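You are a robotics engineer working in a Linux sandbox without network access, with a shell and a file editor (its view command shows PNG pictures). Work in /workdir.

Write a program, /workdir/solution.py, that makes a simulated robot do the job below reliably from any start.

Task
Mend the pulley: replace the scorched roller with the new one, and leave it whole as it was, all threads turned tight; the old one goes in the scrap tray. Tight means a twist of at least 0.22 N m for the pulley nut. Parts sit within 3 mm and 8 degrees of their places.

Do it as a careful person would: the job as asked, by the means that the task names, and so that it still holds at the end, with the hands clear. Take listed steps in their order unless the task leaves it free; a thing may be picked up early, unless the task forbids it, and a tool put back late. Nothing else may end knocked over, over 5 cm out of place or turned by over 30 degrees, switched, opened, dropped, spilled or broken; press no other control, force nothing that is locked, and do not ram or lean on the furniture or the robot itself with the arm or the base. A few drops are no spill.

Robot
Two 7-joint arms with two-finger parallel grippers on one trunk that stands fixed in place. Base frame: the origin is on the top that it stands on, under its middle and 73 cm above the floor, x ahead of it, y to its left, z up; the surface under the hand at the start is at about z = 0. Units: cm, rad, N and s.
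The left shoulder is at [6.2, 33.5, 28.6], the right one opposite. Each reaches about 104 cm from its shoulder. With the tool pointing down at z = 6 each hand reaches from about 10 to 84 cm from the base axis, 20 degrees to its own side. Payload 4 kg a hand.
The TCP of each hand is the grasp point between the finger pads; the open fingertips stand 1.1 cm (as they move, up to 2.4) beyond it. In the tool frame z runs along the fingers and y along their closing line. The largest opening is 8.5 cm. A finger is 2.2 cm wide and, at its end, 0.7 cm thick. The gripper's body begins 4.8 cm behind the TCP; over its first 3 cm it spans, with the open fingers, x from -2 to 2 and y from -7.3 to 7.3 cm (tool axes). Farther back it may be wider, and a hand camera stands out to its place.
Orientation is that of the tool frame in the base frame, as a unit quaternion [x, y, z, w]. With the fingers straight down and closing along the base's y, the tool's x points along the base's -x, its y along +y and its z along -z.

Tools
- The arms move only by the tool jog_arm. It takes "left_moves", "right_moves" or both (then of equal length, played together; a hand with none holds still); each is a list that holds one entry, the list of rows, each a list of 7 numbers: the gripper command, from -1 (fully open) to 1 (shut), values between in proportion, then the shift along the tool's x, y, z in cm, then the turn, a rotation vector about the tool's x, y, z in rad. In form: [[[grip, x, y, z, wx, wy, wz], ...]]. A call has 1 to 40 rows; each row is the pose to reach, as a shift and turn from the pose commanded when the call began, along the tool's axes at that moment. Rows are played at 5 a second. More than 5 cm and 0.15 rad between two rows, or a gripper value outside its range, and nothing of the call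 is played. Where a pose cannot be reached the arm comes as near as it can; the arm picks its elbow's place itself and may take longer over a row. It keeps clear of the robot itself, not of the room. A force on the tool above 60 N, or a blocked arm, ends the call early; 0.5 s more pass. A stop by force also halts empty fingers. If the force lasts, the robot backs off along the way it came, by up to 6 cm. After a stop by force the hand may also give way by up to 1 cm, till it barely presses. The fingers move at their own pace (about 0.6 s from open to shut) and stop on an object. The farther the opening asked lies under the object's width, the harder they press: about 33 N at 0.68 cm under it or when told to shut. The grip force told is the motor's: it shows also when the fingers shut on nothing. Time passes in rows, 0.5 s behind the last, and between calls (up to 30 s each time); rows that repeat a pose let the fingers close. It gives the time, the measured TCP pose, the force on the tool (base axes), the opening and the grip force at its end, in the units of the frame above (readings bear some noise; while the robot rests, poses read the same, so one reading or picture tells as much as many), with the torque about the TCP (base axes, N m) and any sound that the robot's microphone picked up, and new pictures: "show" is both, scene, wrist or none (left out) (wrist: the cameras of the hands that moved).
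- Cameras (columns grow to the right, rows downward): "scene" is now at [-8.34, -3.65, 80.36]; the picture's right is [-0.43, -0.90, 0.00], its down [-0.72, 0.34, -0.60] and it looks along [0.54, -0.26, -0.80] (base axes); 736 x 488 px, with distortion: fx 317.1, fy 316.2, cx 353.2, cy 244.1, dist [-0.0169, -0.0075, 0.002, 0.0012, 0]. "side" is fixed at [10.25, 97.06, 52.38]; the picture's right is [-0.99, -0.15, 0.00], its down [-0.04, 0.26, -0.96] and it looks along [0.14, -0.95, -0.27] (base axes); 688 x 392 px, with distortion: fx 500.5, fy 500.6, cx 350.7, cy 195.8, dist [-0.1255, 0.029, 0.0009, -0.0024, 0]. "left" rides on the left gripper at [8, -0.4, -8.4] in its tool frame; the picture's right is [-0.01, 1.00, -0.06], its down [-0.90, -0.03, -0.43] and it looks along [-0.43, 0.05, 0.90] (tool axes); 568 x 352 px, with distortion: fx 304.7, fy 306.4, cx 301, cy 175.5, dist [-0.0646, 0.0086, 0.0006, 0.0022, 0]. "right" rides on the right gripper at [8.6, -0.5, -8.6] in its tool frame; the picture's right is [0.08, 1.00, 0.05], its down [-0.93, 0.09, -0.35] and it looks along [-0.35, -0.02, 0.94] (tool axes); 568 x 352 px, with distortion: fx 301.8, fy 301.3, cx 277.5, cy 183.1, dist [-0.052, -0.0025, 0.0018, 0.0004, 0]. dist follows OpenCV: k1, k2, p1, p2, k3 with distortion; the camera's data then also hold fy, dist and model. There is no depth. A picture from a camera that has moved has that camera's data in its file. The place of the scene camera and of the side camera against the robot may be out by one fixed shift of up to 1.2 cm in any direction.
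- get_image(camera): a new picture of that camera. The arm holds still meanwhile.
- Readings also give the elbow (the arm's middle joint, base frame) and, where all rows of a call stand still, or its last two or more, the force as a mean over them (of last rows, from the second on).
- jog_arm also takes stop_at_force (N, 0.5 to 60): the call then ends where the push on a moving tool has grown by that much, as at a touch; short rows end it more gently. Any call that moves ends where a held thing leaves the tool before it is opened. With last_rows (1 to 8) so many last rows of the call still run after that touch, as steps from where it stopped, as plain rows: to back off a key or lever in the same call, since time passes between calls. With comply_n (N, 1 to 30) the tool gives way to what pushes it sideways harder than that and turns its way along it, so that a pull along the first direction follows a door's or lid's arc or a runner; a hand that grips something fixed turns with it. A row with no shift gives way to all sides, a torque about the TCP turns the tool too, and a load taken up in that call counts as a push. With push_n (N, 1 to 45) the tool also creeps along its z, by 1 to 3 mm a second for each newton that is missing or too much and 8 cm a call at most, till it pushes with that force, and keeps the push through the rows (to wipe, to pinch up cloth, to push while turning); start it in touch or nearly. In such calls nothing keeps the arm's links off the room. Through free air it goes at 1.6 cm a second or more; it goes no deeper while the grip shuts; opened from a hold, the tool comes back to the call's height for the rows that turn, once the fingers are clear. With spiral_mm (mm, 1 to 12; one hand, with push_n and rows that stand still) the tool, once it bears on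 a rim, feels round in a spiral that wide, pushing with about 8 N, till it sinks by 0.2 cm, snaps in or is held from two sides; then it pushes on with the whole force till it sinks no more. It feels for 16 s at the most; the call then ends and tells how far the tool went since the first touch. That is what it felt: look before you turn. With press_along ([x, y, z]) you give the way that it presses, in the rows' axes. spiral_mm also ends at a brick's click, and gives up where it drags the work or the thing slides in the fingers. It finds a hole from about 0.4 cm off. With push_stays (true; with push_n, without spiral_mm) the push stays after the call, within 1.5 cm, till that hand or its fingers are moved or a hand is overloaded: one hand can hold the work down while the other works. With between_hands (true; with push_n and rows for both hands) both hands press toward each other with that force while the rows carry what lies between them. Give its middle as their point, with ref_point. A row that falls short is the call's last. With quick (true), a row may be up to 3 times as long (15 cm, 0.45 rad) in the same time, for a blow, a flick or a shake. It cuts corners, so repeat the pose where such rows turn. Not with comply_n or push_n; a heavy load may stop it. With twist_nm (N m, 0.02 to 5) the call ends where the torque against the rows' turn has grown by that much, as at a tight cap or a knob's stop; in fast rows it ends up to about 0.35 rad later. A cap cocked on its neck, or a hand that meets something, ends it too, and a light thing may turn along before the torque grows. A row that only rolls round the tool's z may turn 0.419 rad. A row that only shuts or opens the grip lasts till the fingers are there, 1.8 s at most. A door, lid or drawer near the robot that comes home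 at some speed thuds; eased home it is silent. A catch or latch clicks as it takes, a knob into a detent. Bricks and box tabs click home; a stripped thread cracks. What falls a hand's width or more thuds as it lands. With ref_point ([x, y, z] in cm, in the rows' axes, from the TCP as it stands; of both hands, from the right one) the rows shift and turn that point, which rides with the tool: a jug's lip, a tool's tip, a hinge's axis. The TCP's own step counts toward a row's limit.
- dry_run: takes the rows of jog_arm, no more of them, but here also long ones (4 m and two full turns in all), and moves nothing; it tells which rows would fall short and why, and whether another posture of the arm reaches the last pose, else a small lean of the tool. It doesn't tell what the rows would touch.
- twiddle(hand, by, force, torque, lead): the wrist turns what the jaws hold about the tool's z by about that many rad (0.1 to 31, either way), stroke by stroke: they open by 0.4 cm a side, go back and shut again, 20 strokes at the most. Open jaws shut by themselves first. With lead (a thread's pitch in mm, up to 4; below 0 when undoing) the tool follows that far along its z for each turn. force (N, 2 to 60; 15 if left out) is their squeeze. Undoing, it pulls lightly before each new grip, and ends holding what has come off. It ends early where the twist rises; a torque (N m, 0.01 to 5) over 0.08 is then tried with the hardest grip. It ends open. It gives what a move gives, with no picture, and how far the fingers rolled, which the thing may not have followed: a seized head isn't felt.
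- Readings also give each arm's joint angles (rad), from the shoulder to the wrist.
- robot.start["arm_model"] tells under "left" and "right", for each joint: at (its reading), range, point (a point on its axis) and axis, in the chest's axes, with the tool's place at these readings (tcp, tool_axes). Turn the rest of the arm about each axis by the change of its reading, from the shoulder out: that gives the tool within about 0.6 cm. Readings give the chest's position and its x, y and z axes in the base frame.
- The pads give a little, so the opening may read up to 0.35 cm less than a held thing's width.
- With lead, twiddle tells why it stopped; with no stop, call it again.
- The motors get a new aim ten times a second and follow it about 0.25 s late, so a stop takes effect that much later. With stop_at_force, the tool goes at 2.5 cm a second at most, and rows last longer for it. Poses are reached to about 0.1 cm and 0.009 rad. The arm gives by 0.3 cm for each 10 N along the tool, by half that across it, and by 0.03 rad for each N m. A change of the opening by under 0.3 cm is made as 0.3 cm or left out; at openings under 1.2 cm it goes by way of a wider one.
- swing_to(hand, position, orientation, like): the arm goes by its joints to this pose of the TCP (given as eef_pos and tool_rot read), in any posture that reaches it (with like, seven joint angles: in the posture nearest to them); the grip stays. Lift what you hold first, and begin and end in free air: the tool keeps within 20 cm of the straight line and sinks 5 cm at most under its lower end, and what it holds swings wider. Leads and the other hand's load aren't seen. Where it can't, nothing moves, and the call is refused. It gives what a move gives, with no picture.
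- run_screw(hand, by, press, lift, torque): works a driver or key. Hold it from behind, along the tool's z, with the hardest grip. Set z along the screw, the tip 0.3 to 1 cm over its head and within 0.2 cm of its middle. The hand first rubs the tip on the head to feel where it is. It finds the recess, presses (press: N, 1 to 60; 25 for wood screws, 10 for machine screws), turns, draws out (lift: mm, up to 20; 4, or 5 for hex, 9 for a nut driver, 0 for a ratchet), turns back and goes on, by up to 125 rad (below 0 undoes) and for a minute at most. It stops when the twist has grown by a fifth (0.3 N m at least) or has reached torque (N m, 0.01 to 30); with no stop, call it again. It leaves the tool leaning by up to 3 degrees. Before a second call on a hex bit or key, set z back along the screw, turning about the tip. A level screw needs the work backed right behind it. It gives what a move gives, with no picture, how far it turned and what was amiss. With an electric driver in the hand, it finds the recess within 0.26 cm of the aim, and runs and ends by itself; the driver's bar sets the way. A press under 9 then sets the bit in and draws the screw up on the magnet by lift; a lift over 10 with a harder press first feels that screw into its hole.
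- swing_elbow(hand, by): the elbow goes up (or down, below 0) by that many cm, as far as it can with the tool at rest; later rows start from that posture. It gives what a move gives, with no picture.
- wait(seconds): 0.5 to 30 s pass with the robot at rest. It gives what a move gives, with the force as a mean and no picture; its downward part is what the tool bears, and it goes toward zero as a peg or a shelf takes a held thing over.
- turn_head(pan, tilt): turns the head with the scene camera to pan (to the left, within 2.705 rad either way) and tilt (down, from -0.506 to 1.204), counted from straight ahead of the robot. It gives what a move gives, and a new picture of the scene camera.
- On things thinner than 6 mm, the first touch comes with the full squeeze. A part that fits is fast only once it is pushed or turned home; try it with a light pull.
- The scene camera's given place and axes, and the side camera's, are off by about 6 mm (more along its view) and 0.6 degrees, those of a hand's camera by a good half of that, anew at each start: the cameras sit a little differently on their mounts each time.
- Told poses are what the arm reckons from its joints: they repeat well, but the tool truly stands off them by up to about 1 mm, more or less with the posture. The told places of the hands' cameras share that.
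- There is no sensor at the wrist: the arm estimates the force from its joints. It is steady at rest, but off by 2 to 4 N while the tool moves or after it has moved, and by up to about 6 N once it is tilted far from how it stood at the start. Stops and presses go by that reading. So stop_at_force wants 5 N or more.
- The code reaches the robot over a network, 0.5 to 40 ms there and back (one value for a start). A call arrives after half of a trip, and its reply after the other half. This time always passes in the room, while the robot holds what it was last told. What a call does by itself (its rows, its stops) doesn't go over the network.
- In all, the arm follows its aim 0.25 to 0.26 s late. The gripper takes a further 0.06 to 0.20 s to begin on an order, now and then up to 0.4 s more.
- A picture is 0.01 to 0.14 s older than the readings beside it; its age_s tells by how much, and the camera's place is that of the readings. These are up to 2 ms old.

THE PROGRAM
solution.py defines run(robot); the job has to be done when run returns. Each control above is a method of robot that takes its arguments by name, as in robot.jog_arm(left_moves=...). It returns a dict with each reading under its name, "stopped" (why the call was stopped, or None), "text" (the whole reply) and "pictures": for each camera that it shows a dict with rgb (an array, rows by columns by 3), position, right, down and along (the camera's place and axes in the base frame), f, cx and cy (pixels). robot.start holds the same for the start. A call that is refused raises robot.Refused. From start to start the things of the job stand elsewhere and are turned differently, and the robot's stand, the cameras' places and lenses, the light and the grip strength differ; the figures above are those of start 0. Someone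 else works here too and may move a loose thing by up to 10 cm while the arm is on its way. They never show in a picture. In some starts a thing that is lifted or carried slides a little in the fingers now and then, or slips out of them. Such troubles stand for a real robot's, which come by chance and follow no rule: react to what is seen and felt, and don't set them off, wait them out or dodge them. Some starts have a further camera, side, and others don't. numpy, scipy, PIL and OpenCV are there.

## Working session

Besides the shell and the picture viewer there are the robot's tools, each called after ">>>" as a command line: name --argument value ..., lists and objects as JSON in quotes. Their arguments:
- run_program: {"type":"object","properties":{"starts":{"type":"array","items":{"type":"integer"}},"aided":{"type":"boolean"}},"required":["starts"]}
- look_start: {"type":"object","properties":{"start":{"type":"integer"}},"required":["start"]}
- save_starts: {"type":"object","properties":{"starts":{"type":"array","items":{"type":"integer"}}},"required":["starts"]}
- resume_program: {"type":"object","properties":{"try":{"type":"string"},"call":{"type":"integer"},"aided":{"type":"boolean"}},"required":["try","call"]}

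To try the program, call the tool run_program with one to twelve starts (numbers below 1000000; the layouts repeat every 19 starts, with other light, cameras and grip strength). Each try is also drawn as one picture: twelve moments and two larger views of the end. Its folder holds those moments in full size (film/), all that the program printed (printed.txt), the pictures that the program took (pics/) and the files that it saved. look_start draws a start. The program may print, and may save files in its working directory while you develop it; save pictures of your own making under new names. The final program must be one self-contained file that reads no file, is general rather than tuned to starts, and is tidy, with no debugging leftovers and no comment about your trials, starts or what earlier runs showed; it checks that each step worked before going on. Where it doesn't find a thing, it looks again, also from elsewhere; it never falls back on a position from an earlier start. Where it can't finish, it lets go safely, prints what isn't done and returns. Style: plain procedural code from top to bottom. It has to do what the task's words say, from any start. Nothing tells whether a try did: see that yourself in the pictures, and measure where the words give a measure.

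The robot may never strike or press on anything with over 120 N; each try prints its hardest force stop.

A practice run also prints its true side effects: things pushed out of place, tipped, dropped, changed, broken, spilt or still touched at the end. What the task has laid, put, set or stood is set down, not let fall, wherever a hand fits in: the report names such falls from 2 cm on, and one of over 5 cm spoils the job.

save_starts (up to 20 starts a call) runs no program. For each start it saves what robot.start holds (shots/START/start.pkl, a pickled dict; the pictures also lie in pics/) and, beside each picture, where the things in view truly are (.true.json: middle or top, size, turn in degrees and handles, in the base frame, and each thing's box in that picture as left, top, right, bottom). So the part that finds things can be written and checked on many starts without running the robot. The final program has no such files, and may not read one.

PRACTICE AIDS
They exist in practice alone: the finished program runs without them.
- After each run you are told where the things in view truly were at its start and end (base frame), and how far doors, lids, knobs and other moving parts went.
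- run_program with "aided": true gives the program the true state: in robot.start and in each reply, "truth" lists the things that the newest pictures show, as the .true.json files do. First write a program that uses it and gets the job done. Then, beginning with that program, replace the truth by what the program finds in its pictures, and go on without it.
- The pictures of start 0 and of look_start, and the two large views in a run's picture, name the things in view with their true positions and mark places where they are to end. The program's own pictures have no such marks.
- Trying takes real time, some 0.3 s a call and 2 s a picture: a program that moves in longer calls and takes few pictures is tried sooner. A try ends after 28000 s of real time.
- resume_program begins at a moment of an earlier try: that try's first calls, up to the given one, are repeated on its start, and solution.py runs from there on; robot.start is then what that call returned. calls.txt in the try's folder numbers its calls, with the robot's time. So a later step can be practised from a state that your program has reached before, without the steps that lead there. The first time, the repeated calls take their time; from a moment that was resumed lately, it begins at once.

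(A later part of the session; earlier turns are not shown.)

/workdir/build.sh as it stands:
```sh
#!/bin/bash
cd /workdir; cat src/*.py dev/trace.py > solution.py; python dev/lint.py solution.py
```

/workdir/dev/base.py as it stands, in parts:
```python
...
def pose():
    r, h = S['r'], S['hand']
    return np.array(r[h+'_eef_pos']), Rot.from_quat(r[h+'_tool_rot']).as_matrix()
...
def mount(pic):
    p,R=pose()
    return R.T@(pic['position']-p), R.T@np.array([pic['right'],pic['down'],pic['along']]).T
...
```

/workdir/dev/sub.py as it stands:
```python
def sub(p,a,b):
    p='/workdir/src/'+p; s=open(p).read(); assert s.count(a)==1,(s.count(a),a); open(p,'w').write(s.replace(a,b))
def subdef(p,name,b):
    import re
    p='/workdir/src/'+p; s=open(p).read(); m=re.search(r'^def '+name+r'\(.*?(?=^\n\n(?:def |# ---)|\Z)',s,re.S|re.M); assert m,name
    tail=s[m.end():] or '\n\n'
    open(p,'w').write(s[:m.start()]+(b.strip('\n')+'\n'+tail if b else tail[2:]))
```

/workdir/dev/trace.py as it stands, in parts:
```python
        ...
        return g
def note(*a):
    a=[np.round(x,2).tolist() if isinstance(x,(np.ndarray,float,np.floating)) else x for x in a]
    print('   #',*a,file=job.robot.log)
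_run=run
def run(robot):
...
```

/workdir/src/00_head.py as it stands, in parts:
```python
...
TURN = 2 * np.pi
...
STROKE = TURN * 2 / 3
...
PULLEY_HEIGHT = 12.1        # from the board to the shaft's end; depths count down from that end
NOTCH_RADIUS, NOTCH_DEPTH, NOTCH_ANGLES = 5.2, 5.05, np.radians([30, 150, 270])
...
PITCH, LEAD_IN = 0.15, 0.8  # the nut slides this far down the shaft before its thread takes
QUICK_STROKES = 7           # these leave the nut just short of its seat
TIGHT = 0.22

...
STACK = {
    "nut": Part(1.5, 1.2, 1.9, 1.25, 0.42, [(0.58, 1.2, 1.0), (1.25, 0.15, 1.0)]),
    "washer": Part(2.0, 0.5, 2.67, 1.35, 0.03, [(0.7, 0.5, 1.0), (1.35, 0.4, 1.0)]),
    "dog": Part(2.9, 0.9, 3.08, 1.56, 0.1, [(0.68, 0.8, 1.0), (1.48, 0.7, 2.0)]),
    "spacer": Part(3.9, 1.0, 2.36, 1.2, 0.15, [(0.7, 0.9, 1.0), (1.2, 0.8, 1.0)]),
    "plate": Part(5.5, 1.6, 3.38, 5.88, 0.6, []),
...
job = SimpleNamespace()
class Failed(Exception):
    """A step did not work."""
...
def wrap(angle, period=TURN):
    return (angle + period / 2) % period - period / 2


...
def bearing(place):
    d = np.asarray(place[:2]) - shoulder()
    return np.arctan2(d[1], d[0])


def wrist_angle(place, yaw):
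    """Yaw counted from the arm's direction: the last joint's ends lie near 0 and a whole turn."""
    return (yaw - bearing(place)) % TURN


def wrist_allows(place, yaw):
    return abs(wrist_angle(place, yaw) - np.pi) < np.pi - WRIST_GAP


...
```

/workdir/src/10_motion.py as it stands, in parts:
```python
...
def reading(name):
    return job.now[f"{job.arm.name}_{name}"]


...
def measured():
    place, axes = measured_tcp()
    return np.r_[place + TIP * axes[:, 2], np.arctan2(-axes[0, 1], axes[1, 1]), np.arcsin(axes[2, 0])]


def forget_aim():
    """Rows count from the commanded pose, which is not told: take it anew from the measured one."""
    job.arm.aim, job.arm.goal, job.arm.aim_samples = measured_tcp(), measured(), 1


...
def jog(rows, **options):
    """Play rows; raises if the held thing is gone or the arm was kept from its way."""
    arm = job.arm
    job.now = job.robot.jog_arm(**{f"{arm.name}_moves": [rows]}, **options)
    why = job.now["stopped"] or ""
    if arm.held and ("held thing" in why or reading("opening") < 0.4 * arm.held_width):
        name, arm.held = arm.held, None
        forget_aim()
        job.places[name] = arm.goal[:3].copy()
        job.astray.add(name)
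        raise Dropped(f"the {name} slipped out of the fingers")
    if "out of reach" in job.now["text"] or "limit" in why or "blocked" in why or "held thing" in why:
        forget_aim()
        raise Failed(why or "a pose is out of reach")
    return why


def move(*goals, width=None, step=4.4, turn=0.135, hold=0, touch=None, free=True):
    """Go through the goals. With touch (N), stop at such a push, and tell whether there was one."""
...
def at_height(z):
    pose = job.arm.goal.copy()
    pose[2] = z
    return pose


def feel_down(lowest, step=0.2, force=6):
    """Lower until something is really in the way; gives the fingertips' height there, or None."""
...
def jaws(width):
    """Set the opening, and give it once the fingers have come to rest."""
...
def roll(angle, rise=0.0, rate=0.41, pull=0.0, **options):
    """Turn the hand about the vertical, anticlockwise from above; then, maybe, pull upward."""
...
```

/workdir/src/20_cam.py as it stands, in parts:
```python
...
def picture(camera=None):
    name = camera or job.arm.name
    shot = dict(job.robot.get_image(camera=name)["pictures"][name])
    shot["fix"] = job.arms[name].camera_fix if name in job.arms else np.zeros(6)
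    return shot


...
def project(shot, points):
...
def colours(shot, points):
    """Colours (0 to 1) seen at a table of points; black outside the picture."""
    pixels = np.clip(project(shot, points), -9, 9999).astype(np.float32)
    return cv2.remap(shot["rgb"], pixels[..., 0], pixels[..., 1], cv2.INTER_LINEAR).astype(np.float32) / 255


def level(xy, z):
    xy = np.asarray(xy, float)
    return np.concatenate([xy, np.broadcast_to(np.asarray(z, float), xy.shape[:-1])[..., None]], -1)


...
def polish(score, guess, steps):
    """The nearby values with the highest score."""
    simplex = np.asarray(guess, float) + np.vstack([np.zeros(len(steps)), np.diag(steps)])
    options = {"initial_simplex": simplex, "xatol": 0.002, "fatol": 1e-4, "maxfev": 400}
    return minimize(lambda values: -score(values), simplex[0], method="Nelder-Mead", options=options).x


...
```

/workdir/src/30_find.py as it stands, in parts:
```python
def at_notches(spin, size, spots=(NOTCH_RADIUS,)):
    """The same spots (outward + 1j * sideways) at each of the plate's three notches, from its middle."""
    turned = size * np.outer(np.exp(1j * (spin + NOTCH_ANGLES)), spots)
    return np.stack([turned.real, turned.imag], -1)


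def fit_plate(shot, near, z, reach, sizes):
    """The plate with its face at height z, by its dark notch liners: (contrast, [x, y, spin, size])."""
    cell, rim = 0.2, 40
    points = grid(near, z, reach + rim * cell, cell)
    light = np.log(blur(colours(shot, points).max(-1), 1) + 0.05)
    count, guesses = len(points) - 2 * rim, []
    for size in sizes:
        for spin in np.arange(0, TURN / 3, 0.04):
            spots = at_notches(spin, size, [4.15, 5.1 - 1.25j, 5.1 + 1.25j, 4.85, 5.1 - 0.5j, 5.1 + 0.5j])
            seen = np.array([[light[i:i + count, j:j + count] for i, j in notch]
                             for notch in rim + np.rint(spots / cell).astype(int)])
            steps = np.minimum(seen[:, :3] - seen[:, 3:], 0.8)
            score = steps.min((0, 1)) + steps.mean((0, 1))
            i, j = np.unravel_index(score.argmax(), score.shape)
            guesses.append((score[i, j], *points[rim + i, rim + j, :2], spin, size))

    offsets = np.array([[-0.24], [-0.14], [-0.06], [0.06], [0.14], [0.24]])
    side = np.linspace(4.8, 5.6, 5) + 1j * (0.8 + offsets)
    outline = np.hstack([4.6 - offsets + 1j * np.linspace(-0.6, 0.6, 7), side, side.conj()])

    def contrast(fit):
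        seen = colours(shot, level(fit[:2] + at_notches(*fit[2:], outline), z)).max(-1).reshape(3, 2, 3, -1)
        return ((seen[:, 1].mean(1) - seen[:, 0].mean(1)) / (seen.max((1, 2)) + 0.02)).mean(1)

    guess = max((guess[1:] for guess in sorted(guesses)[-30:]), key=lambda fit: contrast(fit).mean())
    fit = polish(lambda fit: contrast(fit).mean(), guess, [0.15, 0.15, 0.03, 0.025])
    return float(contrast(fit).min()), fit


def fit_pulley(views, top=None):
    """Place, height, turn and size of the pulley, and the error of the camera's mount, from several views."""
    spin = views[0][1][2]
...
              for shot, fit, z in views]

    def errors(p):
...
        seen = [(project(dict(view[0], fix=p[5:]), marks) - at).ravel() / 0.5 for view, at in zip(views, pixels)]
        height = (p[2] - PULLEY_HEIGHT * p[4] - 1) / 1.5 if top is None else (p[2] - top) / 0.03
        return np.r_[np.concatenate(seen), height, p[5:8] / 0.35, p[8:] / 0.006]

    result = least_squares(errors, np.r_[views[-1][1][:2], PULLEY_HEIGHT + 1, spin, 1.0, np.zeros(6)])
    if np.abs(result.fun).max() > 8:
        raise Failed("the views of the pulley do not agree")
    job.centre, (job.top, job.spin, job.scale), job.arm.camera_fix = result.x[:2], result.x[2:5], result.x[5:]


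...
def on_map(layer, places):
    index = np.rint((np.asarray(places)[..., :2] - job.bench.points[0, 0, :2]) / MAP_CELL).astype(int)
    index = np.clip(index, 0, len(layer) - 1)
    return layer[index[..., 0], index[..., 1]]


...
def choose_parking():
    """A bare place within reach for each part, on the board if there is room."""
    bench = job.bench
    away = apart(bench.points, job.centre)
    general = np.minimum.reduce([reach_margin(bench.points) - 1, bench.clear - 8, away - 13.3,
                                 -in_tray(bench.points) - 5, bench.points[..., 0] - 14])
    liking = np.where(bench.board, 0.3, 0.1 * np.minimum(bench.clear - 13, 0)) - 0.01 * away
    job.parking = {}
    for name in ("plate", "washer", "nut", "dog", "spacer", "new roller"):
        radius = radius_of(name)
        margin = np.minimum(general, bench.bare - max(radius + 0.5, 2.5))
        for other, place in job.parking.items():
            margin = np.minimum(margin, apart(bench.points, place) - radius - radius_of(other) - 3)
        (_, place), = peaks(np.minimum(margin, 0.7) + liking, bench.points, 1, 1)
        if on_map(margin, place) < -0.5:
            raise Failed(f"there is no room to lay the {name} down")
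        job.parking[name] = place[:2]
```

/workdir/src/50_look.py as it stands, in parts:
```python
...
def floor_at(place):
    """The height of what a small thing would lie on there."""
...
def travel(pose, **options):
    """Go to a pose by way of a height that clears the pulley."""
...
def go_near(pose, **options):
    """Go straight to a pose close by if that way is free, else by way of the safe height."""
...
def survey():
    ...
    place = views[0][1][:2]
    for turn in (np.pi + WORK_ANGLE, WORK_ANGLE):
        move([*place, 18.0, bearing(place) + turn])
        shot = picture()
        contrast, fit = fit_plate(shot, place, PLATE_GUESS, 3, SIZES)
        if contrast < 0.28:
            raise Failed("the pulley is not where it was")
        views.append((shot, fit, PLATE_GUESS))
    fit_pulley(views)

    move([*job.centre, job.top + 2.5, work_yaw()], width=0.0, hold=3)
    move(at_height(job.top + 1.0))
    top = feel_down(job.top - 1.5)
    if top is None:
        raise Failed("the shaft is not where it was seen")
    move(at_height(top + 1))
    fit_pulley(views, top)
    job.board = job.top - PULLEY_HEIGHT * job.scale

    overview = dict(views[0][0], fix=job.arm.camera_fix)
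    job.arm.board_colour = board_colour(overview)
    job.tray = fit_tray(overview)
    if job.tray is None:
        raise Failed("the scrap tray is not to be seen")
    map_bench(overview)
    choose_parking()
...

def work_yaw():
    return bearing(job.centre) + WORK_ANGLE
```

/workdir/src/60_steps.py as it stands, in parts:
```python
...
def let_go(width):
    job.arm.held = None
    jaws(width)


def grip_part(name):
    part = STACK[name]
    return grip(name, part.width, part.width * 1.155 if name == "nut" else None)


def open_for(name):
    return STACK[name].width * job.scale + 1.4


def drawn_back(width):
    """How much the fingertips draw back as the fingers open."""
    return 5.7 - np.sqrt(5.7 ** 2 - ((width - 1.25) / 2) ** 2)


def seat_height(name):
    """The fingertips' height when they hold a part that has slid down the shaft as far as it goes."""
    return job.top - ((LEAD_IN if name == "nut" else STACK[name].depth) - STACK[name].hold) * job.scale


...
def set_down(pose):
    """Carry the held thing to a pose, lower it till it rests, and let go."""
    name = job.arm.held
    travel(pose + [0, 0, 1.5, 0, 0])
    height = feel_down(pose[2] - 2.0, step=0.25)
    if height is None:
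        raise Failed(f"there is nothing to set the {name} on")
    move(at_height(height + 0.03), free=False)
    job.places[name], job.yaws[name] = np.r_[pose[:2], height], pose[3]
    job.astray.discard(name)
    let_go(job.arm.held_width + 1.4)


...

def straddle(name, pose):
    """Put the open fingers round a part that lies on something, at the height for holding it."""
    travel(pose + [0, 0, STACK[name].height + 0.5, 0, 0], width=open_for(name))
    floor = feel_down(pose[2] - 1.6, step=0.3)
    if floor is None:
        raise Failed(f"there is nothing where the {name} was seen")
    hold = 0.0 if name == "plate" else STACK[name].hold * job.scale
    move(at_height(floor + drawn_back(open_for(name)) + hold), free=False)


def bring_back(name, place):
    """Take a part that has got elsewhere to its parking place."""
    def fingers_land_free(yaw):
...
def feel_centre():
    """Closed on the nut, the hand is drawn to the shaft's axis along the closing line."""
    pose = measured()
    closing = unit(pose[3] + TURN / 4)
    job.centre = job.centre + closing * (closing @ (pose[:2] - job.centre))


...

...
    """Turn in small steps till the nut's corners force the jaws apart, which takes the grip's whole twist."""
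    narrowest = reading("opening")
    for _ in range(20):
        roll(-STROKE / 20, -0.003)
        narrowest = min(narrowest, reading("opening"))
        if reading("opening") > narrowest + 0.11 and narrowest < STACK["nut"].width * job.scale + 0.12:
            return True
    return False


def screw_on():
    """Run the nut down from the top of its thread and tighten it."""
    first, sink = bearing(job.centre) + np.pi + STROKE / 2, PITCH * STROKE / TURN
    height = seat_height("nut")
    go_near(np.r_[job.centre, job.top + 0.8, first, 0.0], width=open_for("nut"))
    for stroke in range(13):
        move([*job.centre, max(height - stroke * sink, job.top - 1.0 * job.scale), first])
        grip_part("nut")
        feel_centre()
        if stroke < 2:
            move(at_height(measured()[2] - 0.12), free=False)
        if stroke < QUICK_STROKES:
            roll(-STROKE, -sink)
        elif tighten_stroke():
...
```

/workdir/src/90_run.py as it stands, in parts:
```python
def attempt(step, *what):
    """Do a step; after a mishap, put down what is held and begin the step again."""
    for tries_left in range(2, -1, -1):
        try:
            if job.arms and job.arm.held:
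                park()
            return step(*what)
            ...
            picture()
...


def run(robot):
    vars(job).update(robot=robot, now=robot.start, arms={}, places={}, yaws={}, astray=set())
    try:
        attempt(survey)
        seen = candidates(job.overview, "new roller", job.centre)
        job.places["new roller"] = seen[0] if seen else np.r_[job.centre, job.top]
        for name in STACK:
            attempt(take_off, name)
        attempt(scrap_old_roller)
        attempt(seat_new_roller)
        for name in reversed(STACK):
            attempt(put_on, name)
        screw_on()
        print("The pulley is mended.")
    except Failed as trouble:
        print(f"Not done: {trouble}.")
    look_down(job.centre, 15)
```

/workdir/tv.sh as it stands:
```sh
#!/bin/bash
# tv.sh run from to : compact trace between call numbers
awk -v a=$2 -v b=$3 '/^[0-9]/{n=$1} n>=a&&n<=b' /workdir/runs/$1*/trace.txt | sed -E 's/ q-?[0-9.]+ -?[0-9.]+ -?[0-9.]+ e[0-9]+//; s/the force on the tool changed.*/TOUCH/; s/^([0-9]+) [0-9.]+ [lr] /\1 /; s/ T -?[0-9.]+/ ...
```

View /workdir/v/a.png

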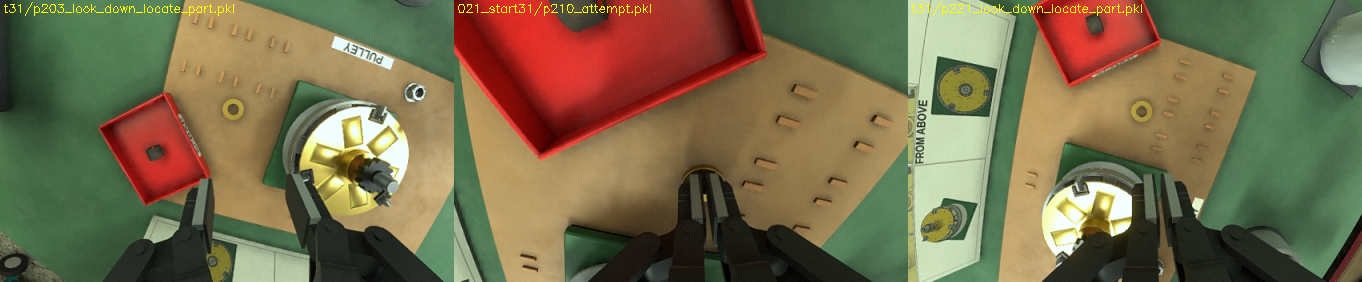

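```bash
cd /workdir && python - <<'E'
exec(open('/workdir/dev/sub.py').read())
F='30_find.py'
sub(F,'''
    offsets = np.array([[-0.24], [-0.14], [-0.06], [0.06], [0.14], [0.24]])
    side = np.linspace(4.8, 5.6, 5) + 1j * (0.8 + offsets)
    outline = np.hstack([4.6 - offsets + 1j * np.linspace(-0.6, 0.6, 7), side, side.conj()])

    def contrast(fit):
        seen = colours(shot, level(fit[:2] + at_notches(*fit[2:], outline), z)).max(-1).reshape(3, 2, 3, -1)
        return ((seen[:, 1].mean(1) - seen[:, 0].mean(1)) / (seen.max((1, 2)) + 0.02)).mean(1)

    guess = max((guess[1:] for guess in sorted(guesses)[-30:]), key=lambda fit: contrast(fit).mean())
    fit = polish(lambda fit: contrast(fit).mean(), guess, [0.15, 0.15, 0.03, 0.025])
    return float(contrast(fit).min()), fit
''','''
    def contrast(fit):
        return notch_contrasts(shot, fit, z).mean()

    guess = max((guess[1:] for guess in sorted(guesses)[-30:]), key=contrast)
    fit = polish(contrast, guess, [0.15, 0.15, 0.03, 0.025])
    return float(notch_contrasts(shot, fit, z).min()), fit
''')
sub(F,'def fit_plate','''def notch_contrasts(shot, fit, z):
    """How much brighter it is just outside each notch's liner than just inside."""
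    offsets = np.array([[-0.24], [-0.14], [-0.06], [0.06], [0.14], [0.24]])
    side = np.linspace(4.8, 5.6, 5) + 1j * (0.8 + offsets)
    outline = np.hstack([4.6 - offsets + 1j * np.linspace(-0.6, 0.6, 7), side, side.conj()])
    seen = colours(shot, level(fit[:2] + at_notches(*fit[2:], outline), z)).max(-1).reshape(3, 2, 3, -1)
    return ((seen[:, 1].mean(1) - seen[:, 0].mean(1)) / (seen.max((1, 2)) + 0.02)).mean(1)


def fit_plate''')
subdef(F,'fit_pulley','''
def fit_pulley(views, top=None, scale=None):
    """The pulley's centre, top, turn and scale from several views; also finds the error of the camera's mount."""
    spin = views[0][1][2]
    pixels = [project(shot, level(fit[:2] + at_notches(spin + wrap(fit[2] - spin, TURN / 3), fit[3]), z))
              for shot, fit, z in views]

    def errors(p):
        marks = level(p[:2] + at_notches(p[3], p[4]), p[2] - NOTCH_DEPTH * p[4])
        seen = [(project(dict(view[0], fix=p[5:]), marks) - at).ravel() / 0.5 for view, at in zip(views, pixels)]
        height = (p[2] - PULLEY_HEIGHT * p[4] - 1) / 1.5 if top is None else (p[2] - top) / 0.03
        size = (p[4] - 1) / 0.1 if scale is None else (p[4] - scale) / 0.005
        return np.r_[np.concatenate(seen), height, size, p[5:8] / 0.35, p[8:] / 0.006]

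    result = least_squares(errors, np.r_[views[-1][1][:2], PULLEY_HEIGHT + 1, spin, 1.0, np.zeros(6)])
    if np.abs(result.fun).max() > 8:
        raise Failed("the views of the pulley do not agree")
    job.arm.camera_fix = result.x[5:]
    return result.x[:2], *result.x[2:5]
''')
sub(F,'max(radius + 0.5, 2.5)','max(radius + 0.5, 3.0)')
sub(F,'on_map(margin, place) < -0.5','on_map(margin, place) < -1')
F='50_look.py'
sub(F,'    fit_pulley(views)\n','    job.centre, job.top, job.spin, job.scale = fit_pulley(views)\n')
sub(F,'    fit_pulley(views, top)\n','    job.arm.strength, job.views = reading("grasp_force") + 10, views\n    job.centre, job.top, job.spin, job.scale = fit_pulley(views, top)\n')
sub(F,'''def work_yaw''','''def refine_scale():
    """The widths felt of the round parts give the scale better than the pictures did."""
    felt = sum(job.widths.values()) / sum(STACK[name].width for name in job.widths)
    job.scale = fit_pulley(job.views, job.top, felt)[-1]
    job.board = job.top - PULLEY_HEIGHT * job.scale
    note("scale", felt * 100, job.scale * 100, job.arm.camera_fix[:3])


def work_yaw''')
F='10_motion.py'
sub(F,'reading("opening") < 0.4 * arm.held_width','reading("grasp_force") < 5')
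sub(F,'''    if "out of reach" in job.now["text"] or "limit" in why or "blocked" in why or "held thing" in why:''','''    if "held thing" in why:
        forget_aim()
    if "out of reach" in job.now["text"] or "limit" in why or "blocked" in why:''')
subdef('00_head.py','wrist_allows','')
sub('00_head.py','TIGHT = 0.22','TIGHT = 0.22                # N m\nSQUEEZE = 42.0              # N; on the nut\'s flats this can pass on about twice that twist')
sub('00_head.py','2.67,','2.69,'); sub('00_head.py','3.08,','3.09,'); sub('00_head.py','2.36,','2.38,')
F='60_steps.py'
subdef(F,'grip','''
def grip(name, narrowest, widest=None, squeeze=SQUEEZE):
    """Close the fingers; they have to stop at the thing's width."""
    width = jaws(narrowest * job.scale - np.clip(0.68 * squeeze / job.arm.strength, 0.28, 0.8))
    if reading("grasp_force") < 8 or not narrowest * job.scale - 0.25 < width < (widest or narrowest) * job.scale + 0.22:
        jaws(max(width, narrowest * job.scale) + 0.45)
        raise Failed(f"the fingers did not close on the {name}")
    job.arm.held, job.arm.held_width = name, width
''')
subdef(F,'grip_part','''
def grip_part(name, squeeze=SQUEEZE):
    part = STACK[name]
    grip(name, part.width, part.width * 1.155 if name == "nut" else None, squeeze)
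    if name != "nut":
        job.widths[name] = job.arm.held_width
''')
sub(F,'return STACK[name].width * job.scale + 1.4','return STACK[name].width * job.scale + (1.4 if name == "nut" else 1.1)')
sub(F,'let_go(job.arm.held_width + 1.4)','let_go(job.arm.held_width + 1.1)')
subdef(F,'straddle','''
def straddle(name, pose):
    """Put the open fingers round a part that lies on something, at the height for holding it."""
    part = STACK[name]
    travel(pose + [0, 0, part.height + 0.5, 0, 0], width=open_for(name))
    touched = feel_down(pose[2] - 1.7, step=0.3)
    if touched is None:
        raise Failed(f"there is nothing where the {name} was seen")
    touched += drawn_back(open_for(name)) - drawn_back(part.width * job.scale)
    floor = np.clip(pose[2], touched - 0.3, touched)
    move(at_height(touched + 0.15 if name == "plate" else floor + part.hold * job.scale - 0.03), free=False)
''')
subdef(F,'unscrew','''
def pulley_turn():
    """How far the whole pulley has turned on the board, as seen past the fingers."""
    shot, turns = picture(), np.arange(-0.6, 0.6, 0.01)
    contrasts = [notch_contrasts(shot, np.r_[job.centre, job.spin + turn, job.scale], floor_at(job.centre))
                 for turn in turns]
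    scores = (np.maximum(contrasts, 0) ** 2).sum(1)
    note("turn", turns[scores.argmax()], scores.max())
    return turns[scores.argmax()] if scores.max() > 0.1 else 0.0


def loosen():
    """The first stroke: press down so that the pulley stays put, and harder if it goes along all the same."""
    last = wrist_angle(job.arm.goal, job.arm.goal[3]) + STROKE
    for press in (0.5, 0.6, 0.6):
        move(at_height(job.arm.goal[2] - press), free=False)
        for _ in range(4):
            roll(0.3)
            turn = pulley_turn()
            if turn > 0.1:
                roll(-turn)
                break
        else:
            move(at_height(measured()[2]), free=False)
            roll(last - wrist_angle(job.arm.goal, job.arm.goal[3]), 0.07)
            return
    raise Failed("the pulley turns along with its nut")


def unscrew():
    """Turn the nut stroke by stroke till a light pull lifts it."""
    first, rise = bearing(job.centre) + np.pi - STROKE / 2, PITCH * STROKE / TURN
    for squeeze in (SQUEEZE, 3 * SQUEEZE):
        travel([*job.centre, job.top + 0.8, first], width=open_for("nut"))
        height = job.top - 0.82 * job.scale
        flange = feel_down(height, step=0.4)
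        height = height if flange is None else flange + 0.2
        for stroke in range(11):
            move([*job.centre, min(height + stroke * rise, seat_height("nut") - rise), first])
            grip_part("nut", squeeze)
            feel_centre()
            roll(STROKE, rise) if stroke else loosen()
            feel_centre()
            before = measured()[2]
            move(at_height(before + 0.35), hold=1, free=False)
            if measured()[2] > before + 0.22:
                return
            move(at_height(before), free=False)
            let_go(open_for("nut"))
            roll(-STROKE)
    raise Failed("the nut does not come off")
''')
subdef(F,'tighten_stroke','''
def tighten_stroke():
    """Turn in small steps till the nut's corners force the jaws apart, which takes the grip's whole twist."""
    narrowest, tight = reading("opening"), False
    move(at_height(measured()[2] - 0.5), free=False)
    for _ in range(20):
        roll(-STROKE / 20, -0.003)
        narrowest = min(narrowest, reading("opening"))
        forced = reading("opening") > narrowest + 0.11 and narrowest < STACK["nut"].width * job.scale + 0.14
        tight = forced or (reading("ft_torque")[2] > TIGHT and pulley_turn() < -0.08)
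        if tight:
            break
    move(at_height(measured()[2]), free=False)
    return tight
''')
sub(F,'''    go_near(np.r_[job.centre, job.top + 0.8, first, 0.0], width=open_for("nut"))
''','''    move(at_height(job.top + 0.8), [*job.centre, job.top + 0.8, first], width=open_for("nut"))
    job.spin += pulley_turn()
''')
sub('90_run.py','yaws={},','yaws={}, widths={},')
sub('90_run.py','''        attempt(scrap_old''','''        refine_scale()
        attempt(scrap_old''')
p='/workdir/dev/trace.py'; s=open(p).read()
a=s.index('def note'); b=s.index('_run=run')
s=s[:a]+'''def _fmt(x):
    if isinstance(x,SimpleNamespace): return _fmt(list(vars(x).values()))
    if isinstance(x,(list,tuple,np.ndarray)): return '['+' '.join(map(_fmt,x))+']'
    return '%.2f'%x if isinstance(x,(float,np.floating)) else str(x)
def note(*a):
    print('   #',job.robot.n,*map(_fmt,a),file=job.robot.log)
'''+s[b:]
open(p,'w').write(s)
E
./build.sh
```

```text
unused: ['WRIST_GAP', '_N']
```

>>> run_program --starts '[31,23]' --aided true

```text
start 31: the program ran to its end; ended at 588 s after 410 calls; force stops 0; side effects: none; picture: runs/022_start31/film.png
truly, at the start (base frame, cm): roller middle [27.2, -2.3, 6.4], turned -80.0 degrees; roller middle [36.1, -6.8, 2.0], turned -170.0 degrees; roller middle [23.8, -1.1, 6.4], turned -140.0 degrees; ramp plate middle [26.6, 1.3, 8.5], turned -80.0 degrees; starter dog middle [26.6, 1.3, 10.8], turned -80.0 degrees; bronze spacer middle [26.6, 1.3, 9.8], turned -80.0 degrees; thrust washer middle [26.6, 1.3, 11.5], turned -80.0 degrees; pulley nut middle [26.6, 1.3, 12.5], turned 112.0 degrees; scrap tray top [36.8, -19.0, 1.3], turned -129.0 degrees; pulley leaflet middle [53.0, 4.6, 12.2], turned -81.0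 degrees; scrap tray middle [36.8, -19.0, 2.1], turned -129.0 degrees; workshop manual middle [34.4, -46.7, 12.3], turned 109.0 degrees; sliding sheave middle [26.6, 1.3, 7.1], turned -80.0 degrees; pulley board middle [26.6, 1.3, 0.5], turned -80.0 degrees
truly, at the end (base frame, cm): roller middle [27.3, -2.4, 6.5], turned -80.0 degrees; roller middle [23.2, 2.5, 6.5], turned -20.0 degrees; roller middle [23.8, -1.2, 6.5], turned -140.0 degrees; ramp plate middle [26.6, 1.1, 8.5], turned -81.0 degrees; starter dog middle [26.6, 1.2, 10.8], turned -82.0 degrees; bronze spacer middle [26.7, 1.2, 9.8], turned -82.0 degrees; thrust washer middle [26.7, 1.2, 11.5], turned -84.0 degrees; pulley nut middle [26.7, 1.2, 12.3], turned 133.0 degrees; scorched roller middle [36.9, -19.0, 2.3], turned 135.0 degrees; scrap tray top [36.8, -19.1, 1.3], turned -129.0 degrees; workshop manual middle [34.4, -46.7, 12.3], turned 109.0 degrees; sliding sheave middle [26.7, 1.2, 7.1], turned -80.0 degrees; pulley board middle [26.6, 1.2, 0.5], turned -80.0 degrees; pulley leaflet middle [53.0, 4.6, 12.2], turned -81.0 degrees; scrap tray middle [36.8, -19.1, 2.1], turned -129.0 degrees
The pulley is mended.
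real 773 s, cpu 5

start 23: the program ran to its end; ended at 695 s after 462 calls; force stops 0; side effects: none; picture: runs/022_start23/film.png
truly, at the start (base frame, cm): roller middle [22.4, -13.1, 1.5], turned -94.0 degrees; roller middle [31.5, 4.2, 5.8], turned 84.0 degrees; roller middle [28.5, 2.8, 5.8], turned 144.0 degrees; ramp plate middle [31.1, 0.9, 7.7], turned -96.0 degrees; starter dog middle [31.2, 0.9, 9.8], turned -96.0 degrees; bronze spacer middle [31.2, 0.9, 8.9], turned -96.0 degrees; thrust washer middle [31.2, 0.9, 10.4], turned -96.0 degrees; pulley nut middle [31.2, 0.9, 11.2], turned -96.0 degrees; scrap tray top [35.1, -17.5, 1.2], turned 133.0 degrees; heat paint can middle [56.0, -39.6, 9.8], turned 105.0 degrees; welding rod box middle [41.2, -41.0, 8.3], turned 119.0 degrees; scrap tray middle [35.1, -17.5, 2.0], turned 133.0 degrees; sliding sheave middle [31.2, 0.9, 6.4], turned -96.0 degrees; pulley leaflet middle [57.0, -1.8, 12.7], turned -96.0 degrees; pulley board middle [31.2, 0.9, 0.4], turned -96.0 degrees
truly, at the end (base frame, cm): roller middle [30.9, -2.4, 5.8], turned -96.0 degrees; roller middle [31.6, 4.1, 5.8], turned 84.0 degrees; roller middle [28.6, 2.8, 5.8], turned 144.0 degrees; ramp plate middle [31.2, 0.8, 7.7], turned -96.0 degrees; starter dog middle [31.3, 0.8, 9.8], turned -99.0 degrees; bronze spacer middle [31.3, 0.9, 8.9], turned -96.0 degrees; thrust washer middle [31.3, 0.8, 10.4], turned -98.0 degrees; pulley nut middle [31.2, 0.8, 11.2], turned 61.0 degrees; scorched roller middle [35.2, -17.7, 2.1], turned -105.0 degrees; scrap tray top [35.2, -17.5, 1.2], turned 133.0 degrees; sliding sheave middle [31.2, 0.8, 6.4], turned -96.0 degrees; pulley board middle [31.2, 0.9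, 0.4], turned -96.0 degrees; scrap tray middle [35.2, -17.5, 2.0], turned 133.0 degrees; welding rod box middle [41.2, -41.0, 8.3], turned 119.0 degrees; pulley leaflet middle [57.0, -1.8, 12.7], turned -96.0 degrees; heat paint can middle [56.0, -39.6, 9.8], turned 105.0 degrees
Trouble: something is in the fingers' way.
Trouble: something is in the fingers' way.
The pulley is mended.
real 806 s, cpu 16
```

```bash
cd /workdir && cp -r src src_v1; grep -E "#" runs/022_start23/trace.txt | grep -v "turn" | cut -c4-110; for r in 022_start31 022_start23; do grep "roll<tighten" runs/$r/trace.txt | wc -l; grep "roll<tighten" runs/$r/trace.txt | tail -3 | cut -c1-110; grep -E "twist|nut top" runs/$r/trace.txt; done
```

```text
# 12 survey [31.13 0.98] 12.03 24.13 0.93 [0.23 -0.17 -0.14] [27.13 15.48] [39.13 12.48] [37.13 18.48] [26.
# 116 plate 0.51 [31.18 0.93 0.42 0.93] [31.18 0.92] 24.13 24.27
# 126 scale 93.24 93.25 [0.24 -0.16 -0.11]
# 128 seats [0.22 0.21 0.21 0.22 0.00 0.31] [1.00 1.00 1.00 1.00 0.28 1.00]
# 140 in tray [[35.25 -17.67 2.15] [38.70 -23.67 2.15] [32.40 -23.07 2.15]]
# 142 new roller [0.31 [28.58 2.28 8.25] False 0.71]
# 144 new roller [0.46 [28.40 -0.22 8.25] False 2.01]
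# 146 new roller [0.39 [28.85 2.90 8.25] False 1.09]
# 152 new roller [0.56 [33.99 -1.13 6.71] False 0.93]
# 154 new roller [0.47 [34.60 2.04 6.71] False 0.48]
# 156 new roller [0.59 [34.29 2.34 6.71] False 1.99]
# 160 new roller [0.54 [28.23 -0.25 6.71] False 2.03]
# 162 new roller [0.41 [28.88 2.89 6.71] False 1.13]
# 164 new roller [0.56 [28.40 -0.34 6.71] False 2.03]
# 168 new roller [0.56 [28.54 2.76 6.71] False 0.93]
# 170 new roller [0.37 [28.58 -0.51 6.71] False 1.78]
# 172 new roller [0.55 [28.75 2.79 6.71] False 0.95]
# 178 new roller [0.50 [28.54 2.71 6.71] False 0.86]
# 180 new roller [0.37 [28.52 -0.52 6.71] False 1.80]
# 182 new roller [0.58 [28.72 2.80 6.71] False 0.93]
# 186 new roller [0.55 [33.99 -0.99 6.71] False 0.97]
# 188 new roller [0.53 [34.30 -1.26 6.71] False 0.92]
# 192 TROUBLE something is in the fingers' way
# 195 new roller [0.33 [28.78 2.30 8.25] False 0.76]
# 197 new roller [0.47 [28.39 -0.18 8.25] False 2.02]
# 199 new roller [0.37 [29.23 2.77 8.25] False 1.11]
# 205 new roller [0.55 [34.00 -1.13 6.71] False 0.94]
# 207 new roller [0.53 [34.30 -1.27 6.71] False 0.90]
# 211 TROUBLE something is in the fingers' way
# 214 new roller [0.39 [33.98 1.88 8.25] False 0.37]
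# 216 new roller [0.25 [32.20 3.11 8.25] False 0.44]
# 220 new roller [0.56 [28.14 -0.53 6.71] False 2.02]
# 222 new roller [0.47 [28.17 2.67 6.71] False 2.56]
# 224 new roller [0.62 [28.46 2.96 6.71] False 0.92]
# 228 new roller [0.59 [28.20 -0.35 6.71] False 2.02]
# 230 new roller [0.39 [28.89 2.89 6.71] False 1.16]
# 232 new roller [0.56 [28.39 -0.34 6.71] False 2.05]
# 236 new roller [0.47 [34.00 -0.95 6.71] False 0.93]
# 238 new roller [0.46 [34.53 2.13 6.71] False 0.49]
# 240 new roller [0.61 [34.27 2.36 6.71] False 1.99]
# 246 new roller [0.51 [34.33 2.23 6.71] False 2.02]
# 248 new roller [0.45 [34.39 -0.62 6.71] False -0.63]
# 250 new roller [0.58 [33.95 -1.17 6.71] False 0.93]
# 254 new roller [0.55 [28.19 -0.46 6.71] False 2.00]
# 256 new roller [0.41 [28.90 2.90 6.71] False 1.19]
# 258 new roller [0.55 [28.39 -0.37 6.71] False 2.04]
# 262 new roller [0.56 [28.59 2.88 6.71] False 0.92]
# 264 new roller [0.37 [28.59 -0.49 6.71] False 1.79]
# 266 new roller [0.55 [28.75 2.78 6.71] False 0.94]
# 272 new roller [0.44 [22.41 -13.07 1.68] True -13.07]
# 274 new roller [0.66 [22.44 -13.06 1.68] True -13.06]
# 284 new roller [0.50 [31.90 28.94 0.71] False 1.01]
# 286 new roller [0.60 [31.92 28.87 0.71] False 1.01]
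# 292 roller seated 0.13
# 296 seats [0.21 0.20 0.21 0.26 0.35 0.26] [1.00 1.00 1.00 1.00 1.00 1.00]
# 298 plate 0.43 [27.14 15.35 0.54 0.93] 31.06
# 311 seated plate -0.05
# 315 spacer 0.82 [24.48 -32.77 -0.45]
# 330 seated spacer -0.00
# 334 dog 0.66 [26.63 -26.77 -0.45]
# 347 seated dog -0.10
# 351 washer 0.70 [39.23 12.38 0.75]
# 364 seated washer -0.03
# 368 nut 0.70 [37.03 18.58 0.75]
# 381 seated nut -0.15
# 455 twist 0.42
# 460 nut top -0.24
85
399 578.0 l roll<tighten_stroke [26.67 1.18 12.38] -151.4 F -2.1 0.1 8.5 T 0.64 w 2.15 76 q1.4 -0.8 -0.6 e59  
401 579.3 l roll<tighten_stroke [26.66 1.18 12.36] -164.4 F -2.4 -0.3 8.1 T 0.19 w 1.95 43 q1.3 -0.8 -0.4 e60 
402 580.0 l roll<tighten_stroke [26.76 1.18 12.36] -174.5 F -1.4 0.3 7.8 T 1.09 w 2.07 51 q1.3 -0.8 -0.3 e61  
   # 403 twist 0.57
   # 408 nut top -0.29
22
445 674.3 l roll<tighten_stroke [31.22 0.93 10.88] 8.5 F -1.3 2.1 9.2 T -0.06 w 1.76 32 q0.3 -0.2 2.3 e66  
452 684.8 l roll<tighten_stroke [31.25 0.93 11.10] -122.9 F -2.6 0.7 9.1 T 0.25 w 1.82 35 q1.6 -1.0 -0.9 e50  
454 685.6 l roll<tighten_stroke [31.27 0.94 11.06] -135.0 F -0.4 1.4 9.9 T 0.41 w 1.95 41 q1.6 -1.0 -0.7 e51  
   # 455 twist 0.42
   # 460 nut top -0.24
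```

```bash
cd /workdir && grep -E "roll<tighten|jaws<grip" runs/022_start31/trace.txt | awk '$1>215{ if($4~/jaws/) printf "\n%s G z%s %s/%s: ",$1,$7,$16,$17; else printf "%s(%s) ",$16,$14}'; echo; awk '/^[0-9]/{n=$1} n>215' runs/022_start31/trace.txt | grep -E "TRUE (pulley nut|slid)" | tr -s ' ' | tr '\n' ';'; grep -ci "crack\|sound" runs/022_start31/trace.txt
```

```text
219 G z-0.17] 2.77/33: 
222 G z-0.17] 2.77/38: 
236 G z1.30] 2.22/82: 
239 G z1.29] 1.91/47: 
250 G z12.92] 2.22/83: 
256 G z12.81] 2.22/82: 
262 G z12.65] 2.22/82: 
267 G z12.60] 2.22/82: 
272 G z12.51] 2.22/82: 
277 G z12.39] 2.22/82: 
282 G z12.31] 2.22/82: 
287 G z12.24] 2.22/83: 2.22(-0.04) 2.22(0.18) 2.22(-0.1) 2.22(-0.16) 2.22(-0.12) 2.22(0.12) 2.22(-0.18) 2.22(-0.05) 2.22(-0.15) 2.22(-0.05) 2.22(-0.02) 2.22(0.0) 2.22(-0.1) 2.22(-0.06) 2.22(-0.08) 2.22(0.04) 2.22(-0.08) 2.22(-0.02) 2.22(-0.06) 2.22(-0.11) 
313 G z12.38] 2.22/83: 2.22(-0.07) 2.22(-0.07) 2.22(-0.15) 2.22(-0.11) 2.22(-0.1) 2.22(-0.26) 2.22(-0.05) 2.22(-0.18) 2.22(-0.19) 2.22(-0.17) 2.22(-0.03) 2.22(-0.11) 2.22(-0.11) 2.22(0.0) 2.22(-0.14) 2.22(-0.18) 2.22(-0.23) 2.22(0.06) 2.22(-0.01) 2.22(-0.13) 
339 G z12.37] 2.22/82: 2.22(-0.19) 2.22(-0.13) 2.22(-0.01) 2.22(-0.11) 2.22(-0.09) 2.22(-0.01) 2.22(-0.1) 2.22(0.0) 2.22(-0.12) 2.22(-0.07) 2.22(-0.15) 2.22(-0.12) 2.22(-0.02) 2.22(-0.14) 2.22(-0.14) 2.22(-0.09) 2.22(-0.01) 2.22(-0.16) 2.22(-0.04) 2.22(-0.14) 
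365 G z12.45] 2.22/82: 2.22(0.02) 2.22(-0.08) 2.22(-0.14) 2.22(-0.14) 2.22(-0.12) 2.22(-0.13) 2.22(-0.14) 2.22(-0.06) 2.22(-0.05) 2.22(0.01) 2.22(-0.02) 2.22(-0.07) 2.22(-0.03) 2.22(-0.05) 2.22(0.0) 2.22(-0.04) 2.22(0.19) 2.22(0.19) 2.22(0.47) 2.22(0.86) 
393 G z12.43] 2.22/82: 2.22(1.09) 2.22(1.12) 2.15(0.64) 1.95(0.19) 2.07(1.09) 
 TRUE pulley nut [26.5, 1.3, 14.8] -88.0 0; TRUE pulley nut [26.6, 1.2, 13.3] -87.0 0; TRUE pulley nut [26.7, 1.2, 12.3] 162.0 0; TRUE pulley nut [26.7, 1.2, 12.3] 151.0 0; TRUE pulley nut [26.7, 1.2, 12.3] 141.0 0; TRUE pulley nut [26.7, 1.2, 12.3] 135.0 0;0
```

```bash
cd /workdir && ./tv.sh 022_start31 243 290 | grep -E "^[0-9]+ (roll|feel)|#" | grep -v "w 3\." | cut -c1-90; echo; ./tv.sh 022_start23 380 425 | grep -E "^[0-9]+ (roll|feel)|#" | grep -v "w 3\." | cut -c1-90
```

```text
243 feel_down<put_on [26.61 1.25 13.03] 33.0 F -1.2 0.0 -0.4 w 1.91 47 TOUCH
244 feel_down<put_on [26.61 1.25 13.02] 33.0 F -1.8 1.0 3.9 w 1.91 47  
   # 244 seated nut 0.12
   # 248 turn -0.01 0.58
252 roll<screw_on [26.62 1.23 12.82] 2.7 F -2.2 1.3 3.1 w 2.22 82  
258 roll<screw_on [26.63 1.25 12.70] 2.6 F -3.3 2.5 0.2 w 2.22 82  
263 roll<screw_on [26.57 1.25 12.57] 2.7 F -6.5 -1.5 0.2 w 2.22 82  
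268 roll<screw_on [26.61 1.24 12.51] 2.6 F -4.0 -0.9 -1.9 w 2.22 82  
273 roll<screw_on [26.66 1.26 12.43] 2.7 F -5.3 3.1 0.1 w 2.22 83  
278 roll<screw_on [26.59 1.27 12.32] 2.9 F -4.9 1.6 -0.3 w 2.22 82  
283 roll<screw_on [26.60 1.25 12.22] 2.7 F -4.2 1.0 -0.4 w 2.22 82  
289 roll<tighten_stroke [26.59 1.24 12.23] -128.9 F -3.7 0.6 11.4 w 2.22 82  
290 roll<tighten_stroke [26.59 1.24 12.22] -140.8 F -3.8 2.6 12.6 w 2.22 82  

380 feel_down<put_on [31.17 0.95 11.52] 37.9 F -0.6 -0.6 2.2 w 1.76 32 TOUCH
381 feel_down<put_on [31.18 0.95 11.52] 37.9 F -3.2 0.8 6.8 w 1.76 31  
   # 381 seated nut -0.15
   # 385 turn 0.00 0.67
389 roll<screw_on [31.11 0.89 11.60] 8.0 F -4.1 -0.3 4.2 w 2.05 54  
395 roll<screw_on [31.08 0.88 11.48] 8.0 F -5.9 0.7 4.1 w 2.05 54  
400 roll<screw_on [31.16 0.90 11.32] 7.7 F -4.0 2.0 1.6 w 2.05 54  
405 roll<screw_on [31.16 0.91 11.26] 8.0 F -1.5 1.3 3.5 w 2.05 54  
410 roll<screw_on [31.11 0.91 11.14] 7.9 F -4.6 1.2 0.5 w 2.05 53  
415 roll<screw_on [31.18 0.92 11.04] 7.9 F -3.0 -0.3 0.5 w 2.05 54  
420 roll<screw_on [31.17 0.91 11.01] 7.9 F -4.4 1.1 2.1 w 2.05 54  
```

```bash
cd /workdir && ./tv.sh 022_start31 308 314 | cut -c1-90; ./tv.sh 022_start31 360 365 | cut -c1-90; for r in 022_start31 022_start23; do grep -E "jaws<grip" runs/$r/trace.txt | awk '$1<100{printf "%s/%s ",$16,$17}'; echo;  grep -m9 "TRUE pulley nut" runs/$r/trace.txt | awk '{printf "%s %s; ",$6,$7}'; echo; done; ./tv.sh 022_start23 275 292 | cut -c1-100
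```

```text
308 roll<tighten_stroke [26.65 1.24 12.16] 3.0 F -2.2 2.7 7.6 w 2.22 82  
309 tighten_stroke<screw_on [26.65 1.24 12.16] 3.0 F 1.5 -1.0 -1.4 w 2.22 82  
310 jaws<let_go [26.65 1.25 12.25] 3.0 F -0.4 0.2 -0.7 w 3.35 0  
311 roll<screw_on [26.55 1.20 12.26] -117.1 F -0.4 0.5 -0.9 w 3.35 0  
312 screw_on [26.56 1.24 12.37] -117.3 F -0.7 0.0 -0.9 w 3.35 0  
313 jaws<grip [26.60 1.21 12.38] -117.3 F -1.0 0.2 -0.4 w 2.22 83  
314 tighten_stroke<screw_on [26.60 1.20 12.38] -117.3 F -3.8 -0.1 9.5 w 2.22 83  
360 roll<tighten_stroke [26.69 1.20 12.28] 3.0 F -0.8 -0.5 6.9 w 2.22 83  
361 tighten_stroke<screw_on [26.69 1.20 12.28] 2.9 F 0.6 -2.9 0.2 w 2.22 82  
362 jaws<let_go [26.63 1.25 12.40] 2.9 F -1.2 -0.8 0.3 w 3.35 0  
363 roll<screw_on [26.61 1.19 12.44] -117.0 F -0.6 -0.3 -0.5 w 3.35 0  
364 screw_on [26.62 1.22 12.44] -117.2 F -0.5 -0.3 -0.6 w 3.35 0  
365 jaws<grip [26.64 1.20 12.45] -117.2 F -0.3 -0.5 0.0 w 2.22 82  
2.11/66 2.07/52 2.07/51 2.03/51 2.03/51 1.99/49 1.99/49 1.95/48 1.95/48 2.77/35 
12.5] 112.0; 12.5] 129.0; 12.6] 147.0; 12.6] 164.0; 12.6] -179.0; 16.2] 123.0; 1.6] 105.0; 14.8] -88.0; 13.3] -87.0; 
1.95/42 1.76/31 1.76/31 1.76/32 1.76/31 1.76/31 1.76/32 1.76/32 2.53/26 2.82/26 
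11.2] -96.0; 11.2] -79.0; 11.2] -62.0; 11.2] -44.0; 14.7] 8.0; 1.4] 30.0; 13.6] 158.0; 11.8] 158.0; 11.2] 62.0; 
275 go_near<take_roller [23.22 -13.94 4.48] 134.9 F -0.4 0.2 2.4 w 2.88 0  
276 reach_down<take_roller [22.37 -13.08 1.68] 134.9 F -0.9 -0.3 1.6 w 2.88 0  
277 jaws<grip [22.37 -13.09 1.69] 134.9 F -1.0 -0.1 1.8 w 1.82 26  
278 travel<set_down [32.34 28.67 2.18] -120.1 F -0.7 -2.2 1.7 w 1.82 26  
279 feel_down<set_down [32.34 28.70 0.71] -120.1 F -0.6 -1.7 2.0 w 1.82 26 TOUCH
280 feel_down<set_down [32.34 28.71 0.71] -120.1 F -0.5 -3.0 6.6 w 1.82 27  
281 set_down<take_roller [32.32 28.70 0.71] -120.0 F -0.6 -1.4 1.6 w 1.82 27  
282 jaws<let_go [32.32 28.70 0.71] -120.0 F -0.5 -1.5 1.0 w 2.94 0  
283 travel<look_down [31.38 25.50 15.08] -119.9 F 1.4 1.7 0.4 w 2.94 0  
284 PIC p284_look_down_locate_roller.pkl
      TRUE roller [32.0, 28.9, 0.5] -30.0 109
   # 284 new roller [0.50 [31.90 28.94 0.71] False 1.01]
285 travel<go_near [31.88 28.98 5.16] 147.8 F 0.6 -0.7 1.2 w 2.43 0  
286 PIC p286_locate_roller_take_roller.pkl
   # 286 new roller [0.60 [31.92 28.87 0.71] False 1.01]
287 go_near<take_roller [31.81 28.85 3.70] 148.2 F 1.1 -2.0 2.6 w 2.43 0  
288 reach_down<take_roller [31.91 28.83 0.71] 148.2 F 0.3 -0.2 2.3 w 2.43 0  
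289 jaws<grip [31.91 28.83 0.72] 148.2 F 0.3 -0.2 2.3 w 1.41 31  
290 travel<seat_new_roller [30.82 -2.38 8.30] 84.2 F 1.2 0.1 1.0 w 1.41 31  
291 feel_down<seat_new_roller [30.84 -2.47 5.99] 84.2 F 0.7 1.4 2.3 w 1.41 31 TOUCH
292 feel_down<seat_new_roller [30.84 -2.47 5.99] 84.2 F -0.1 2.7 6.3 w 1.41 32  
   # 292 roller seated 0.13
```

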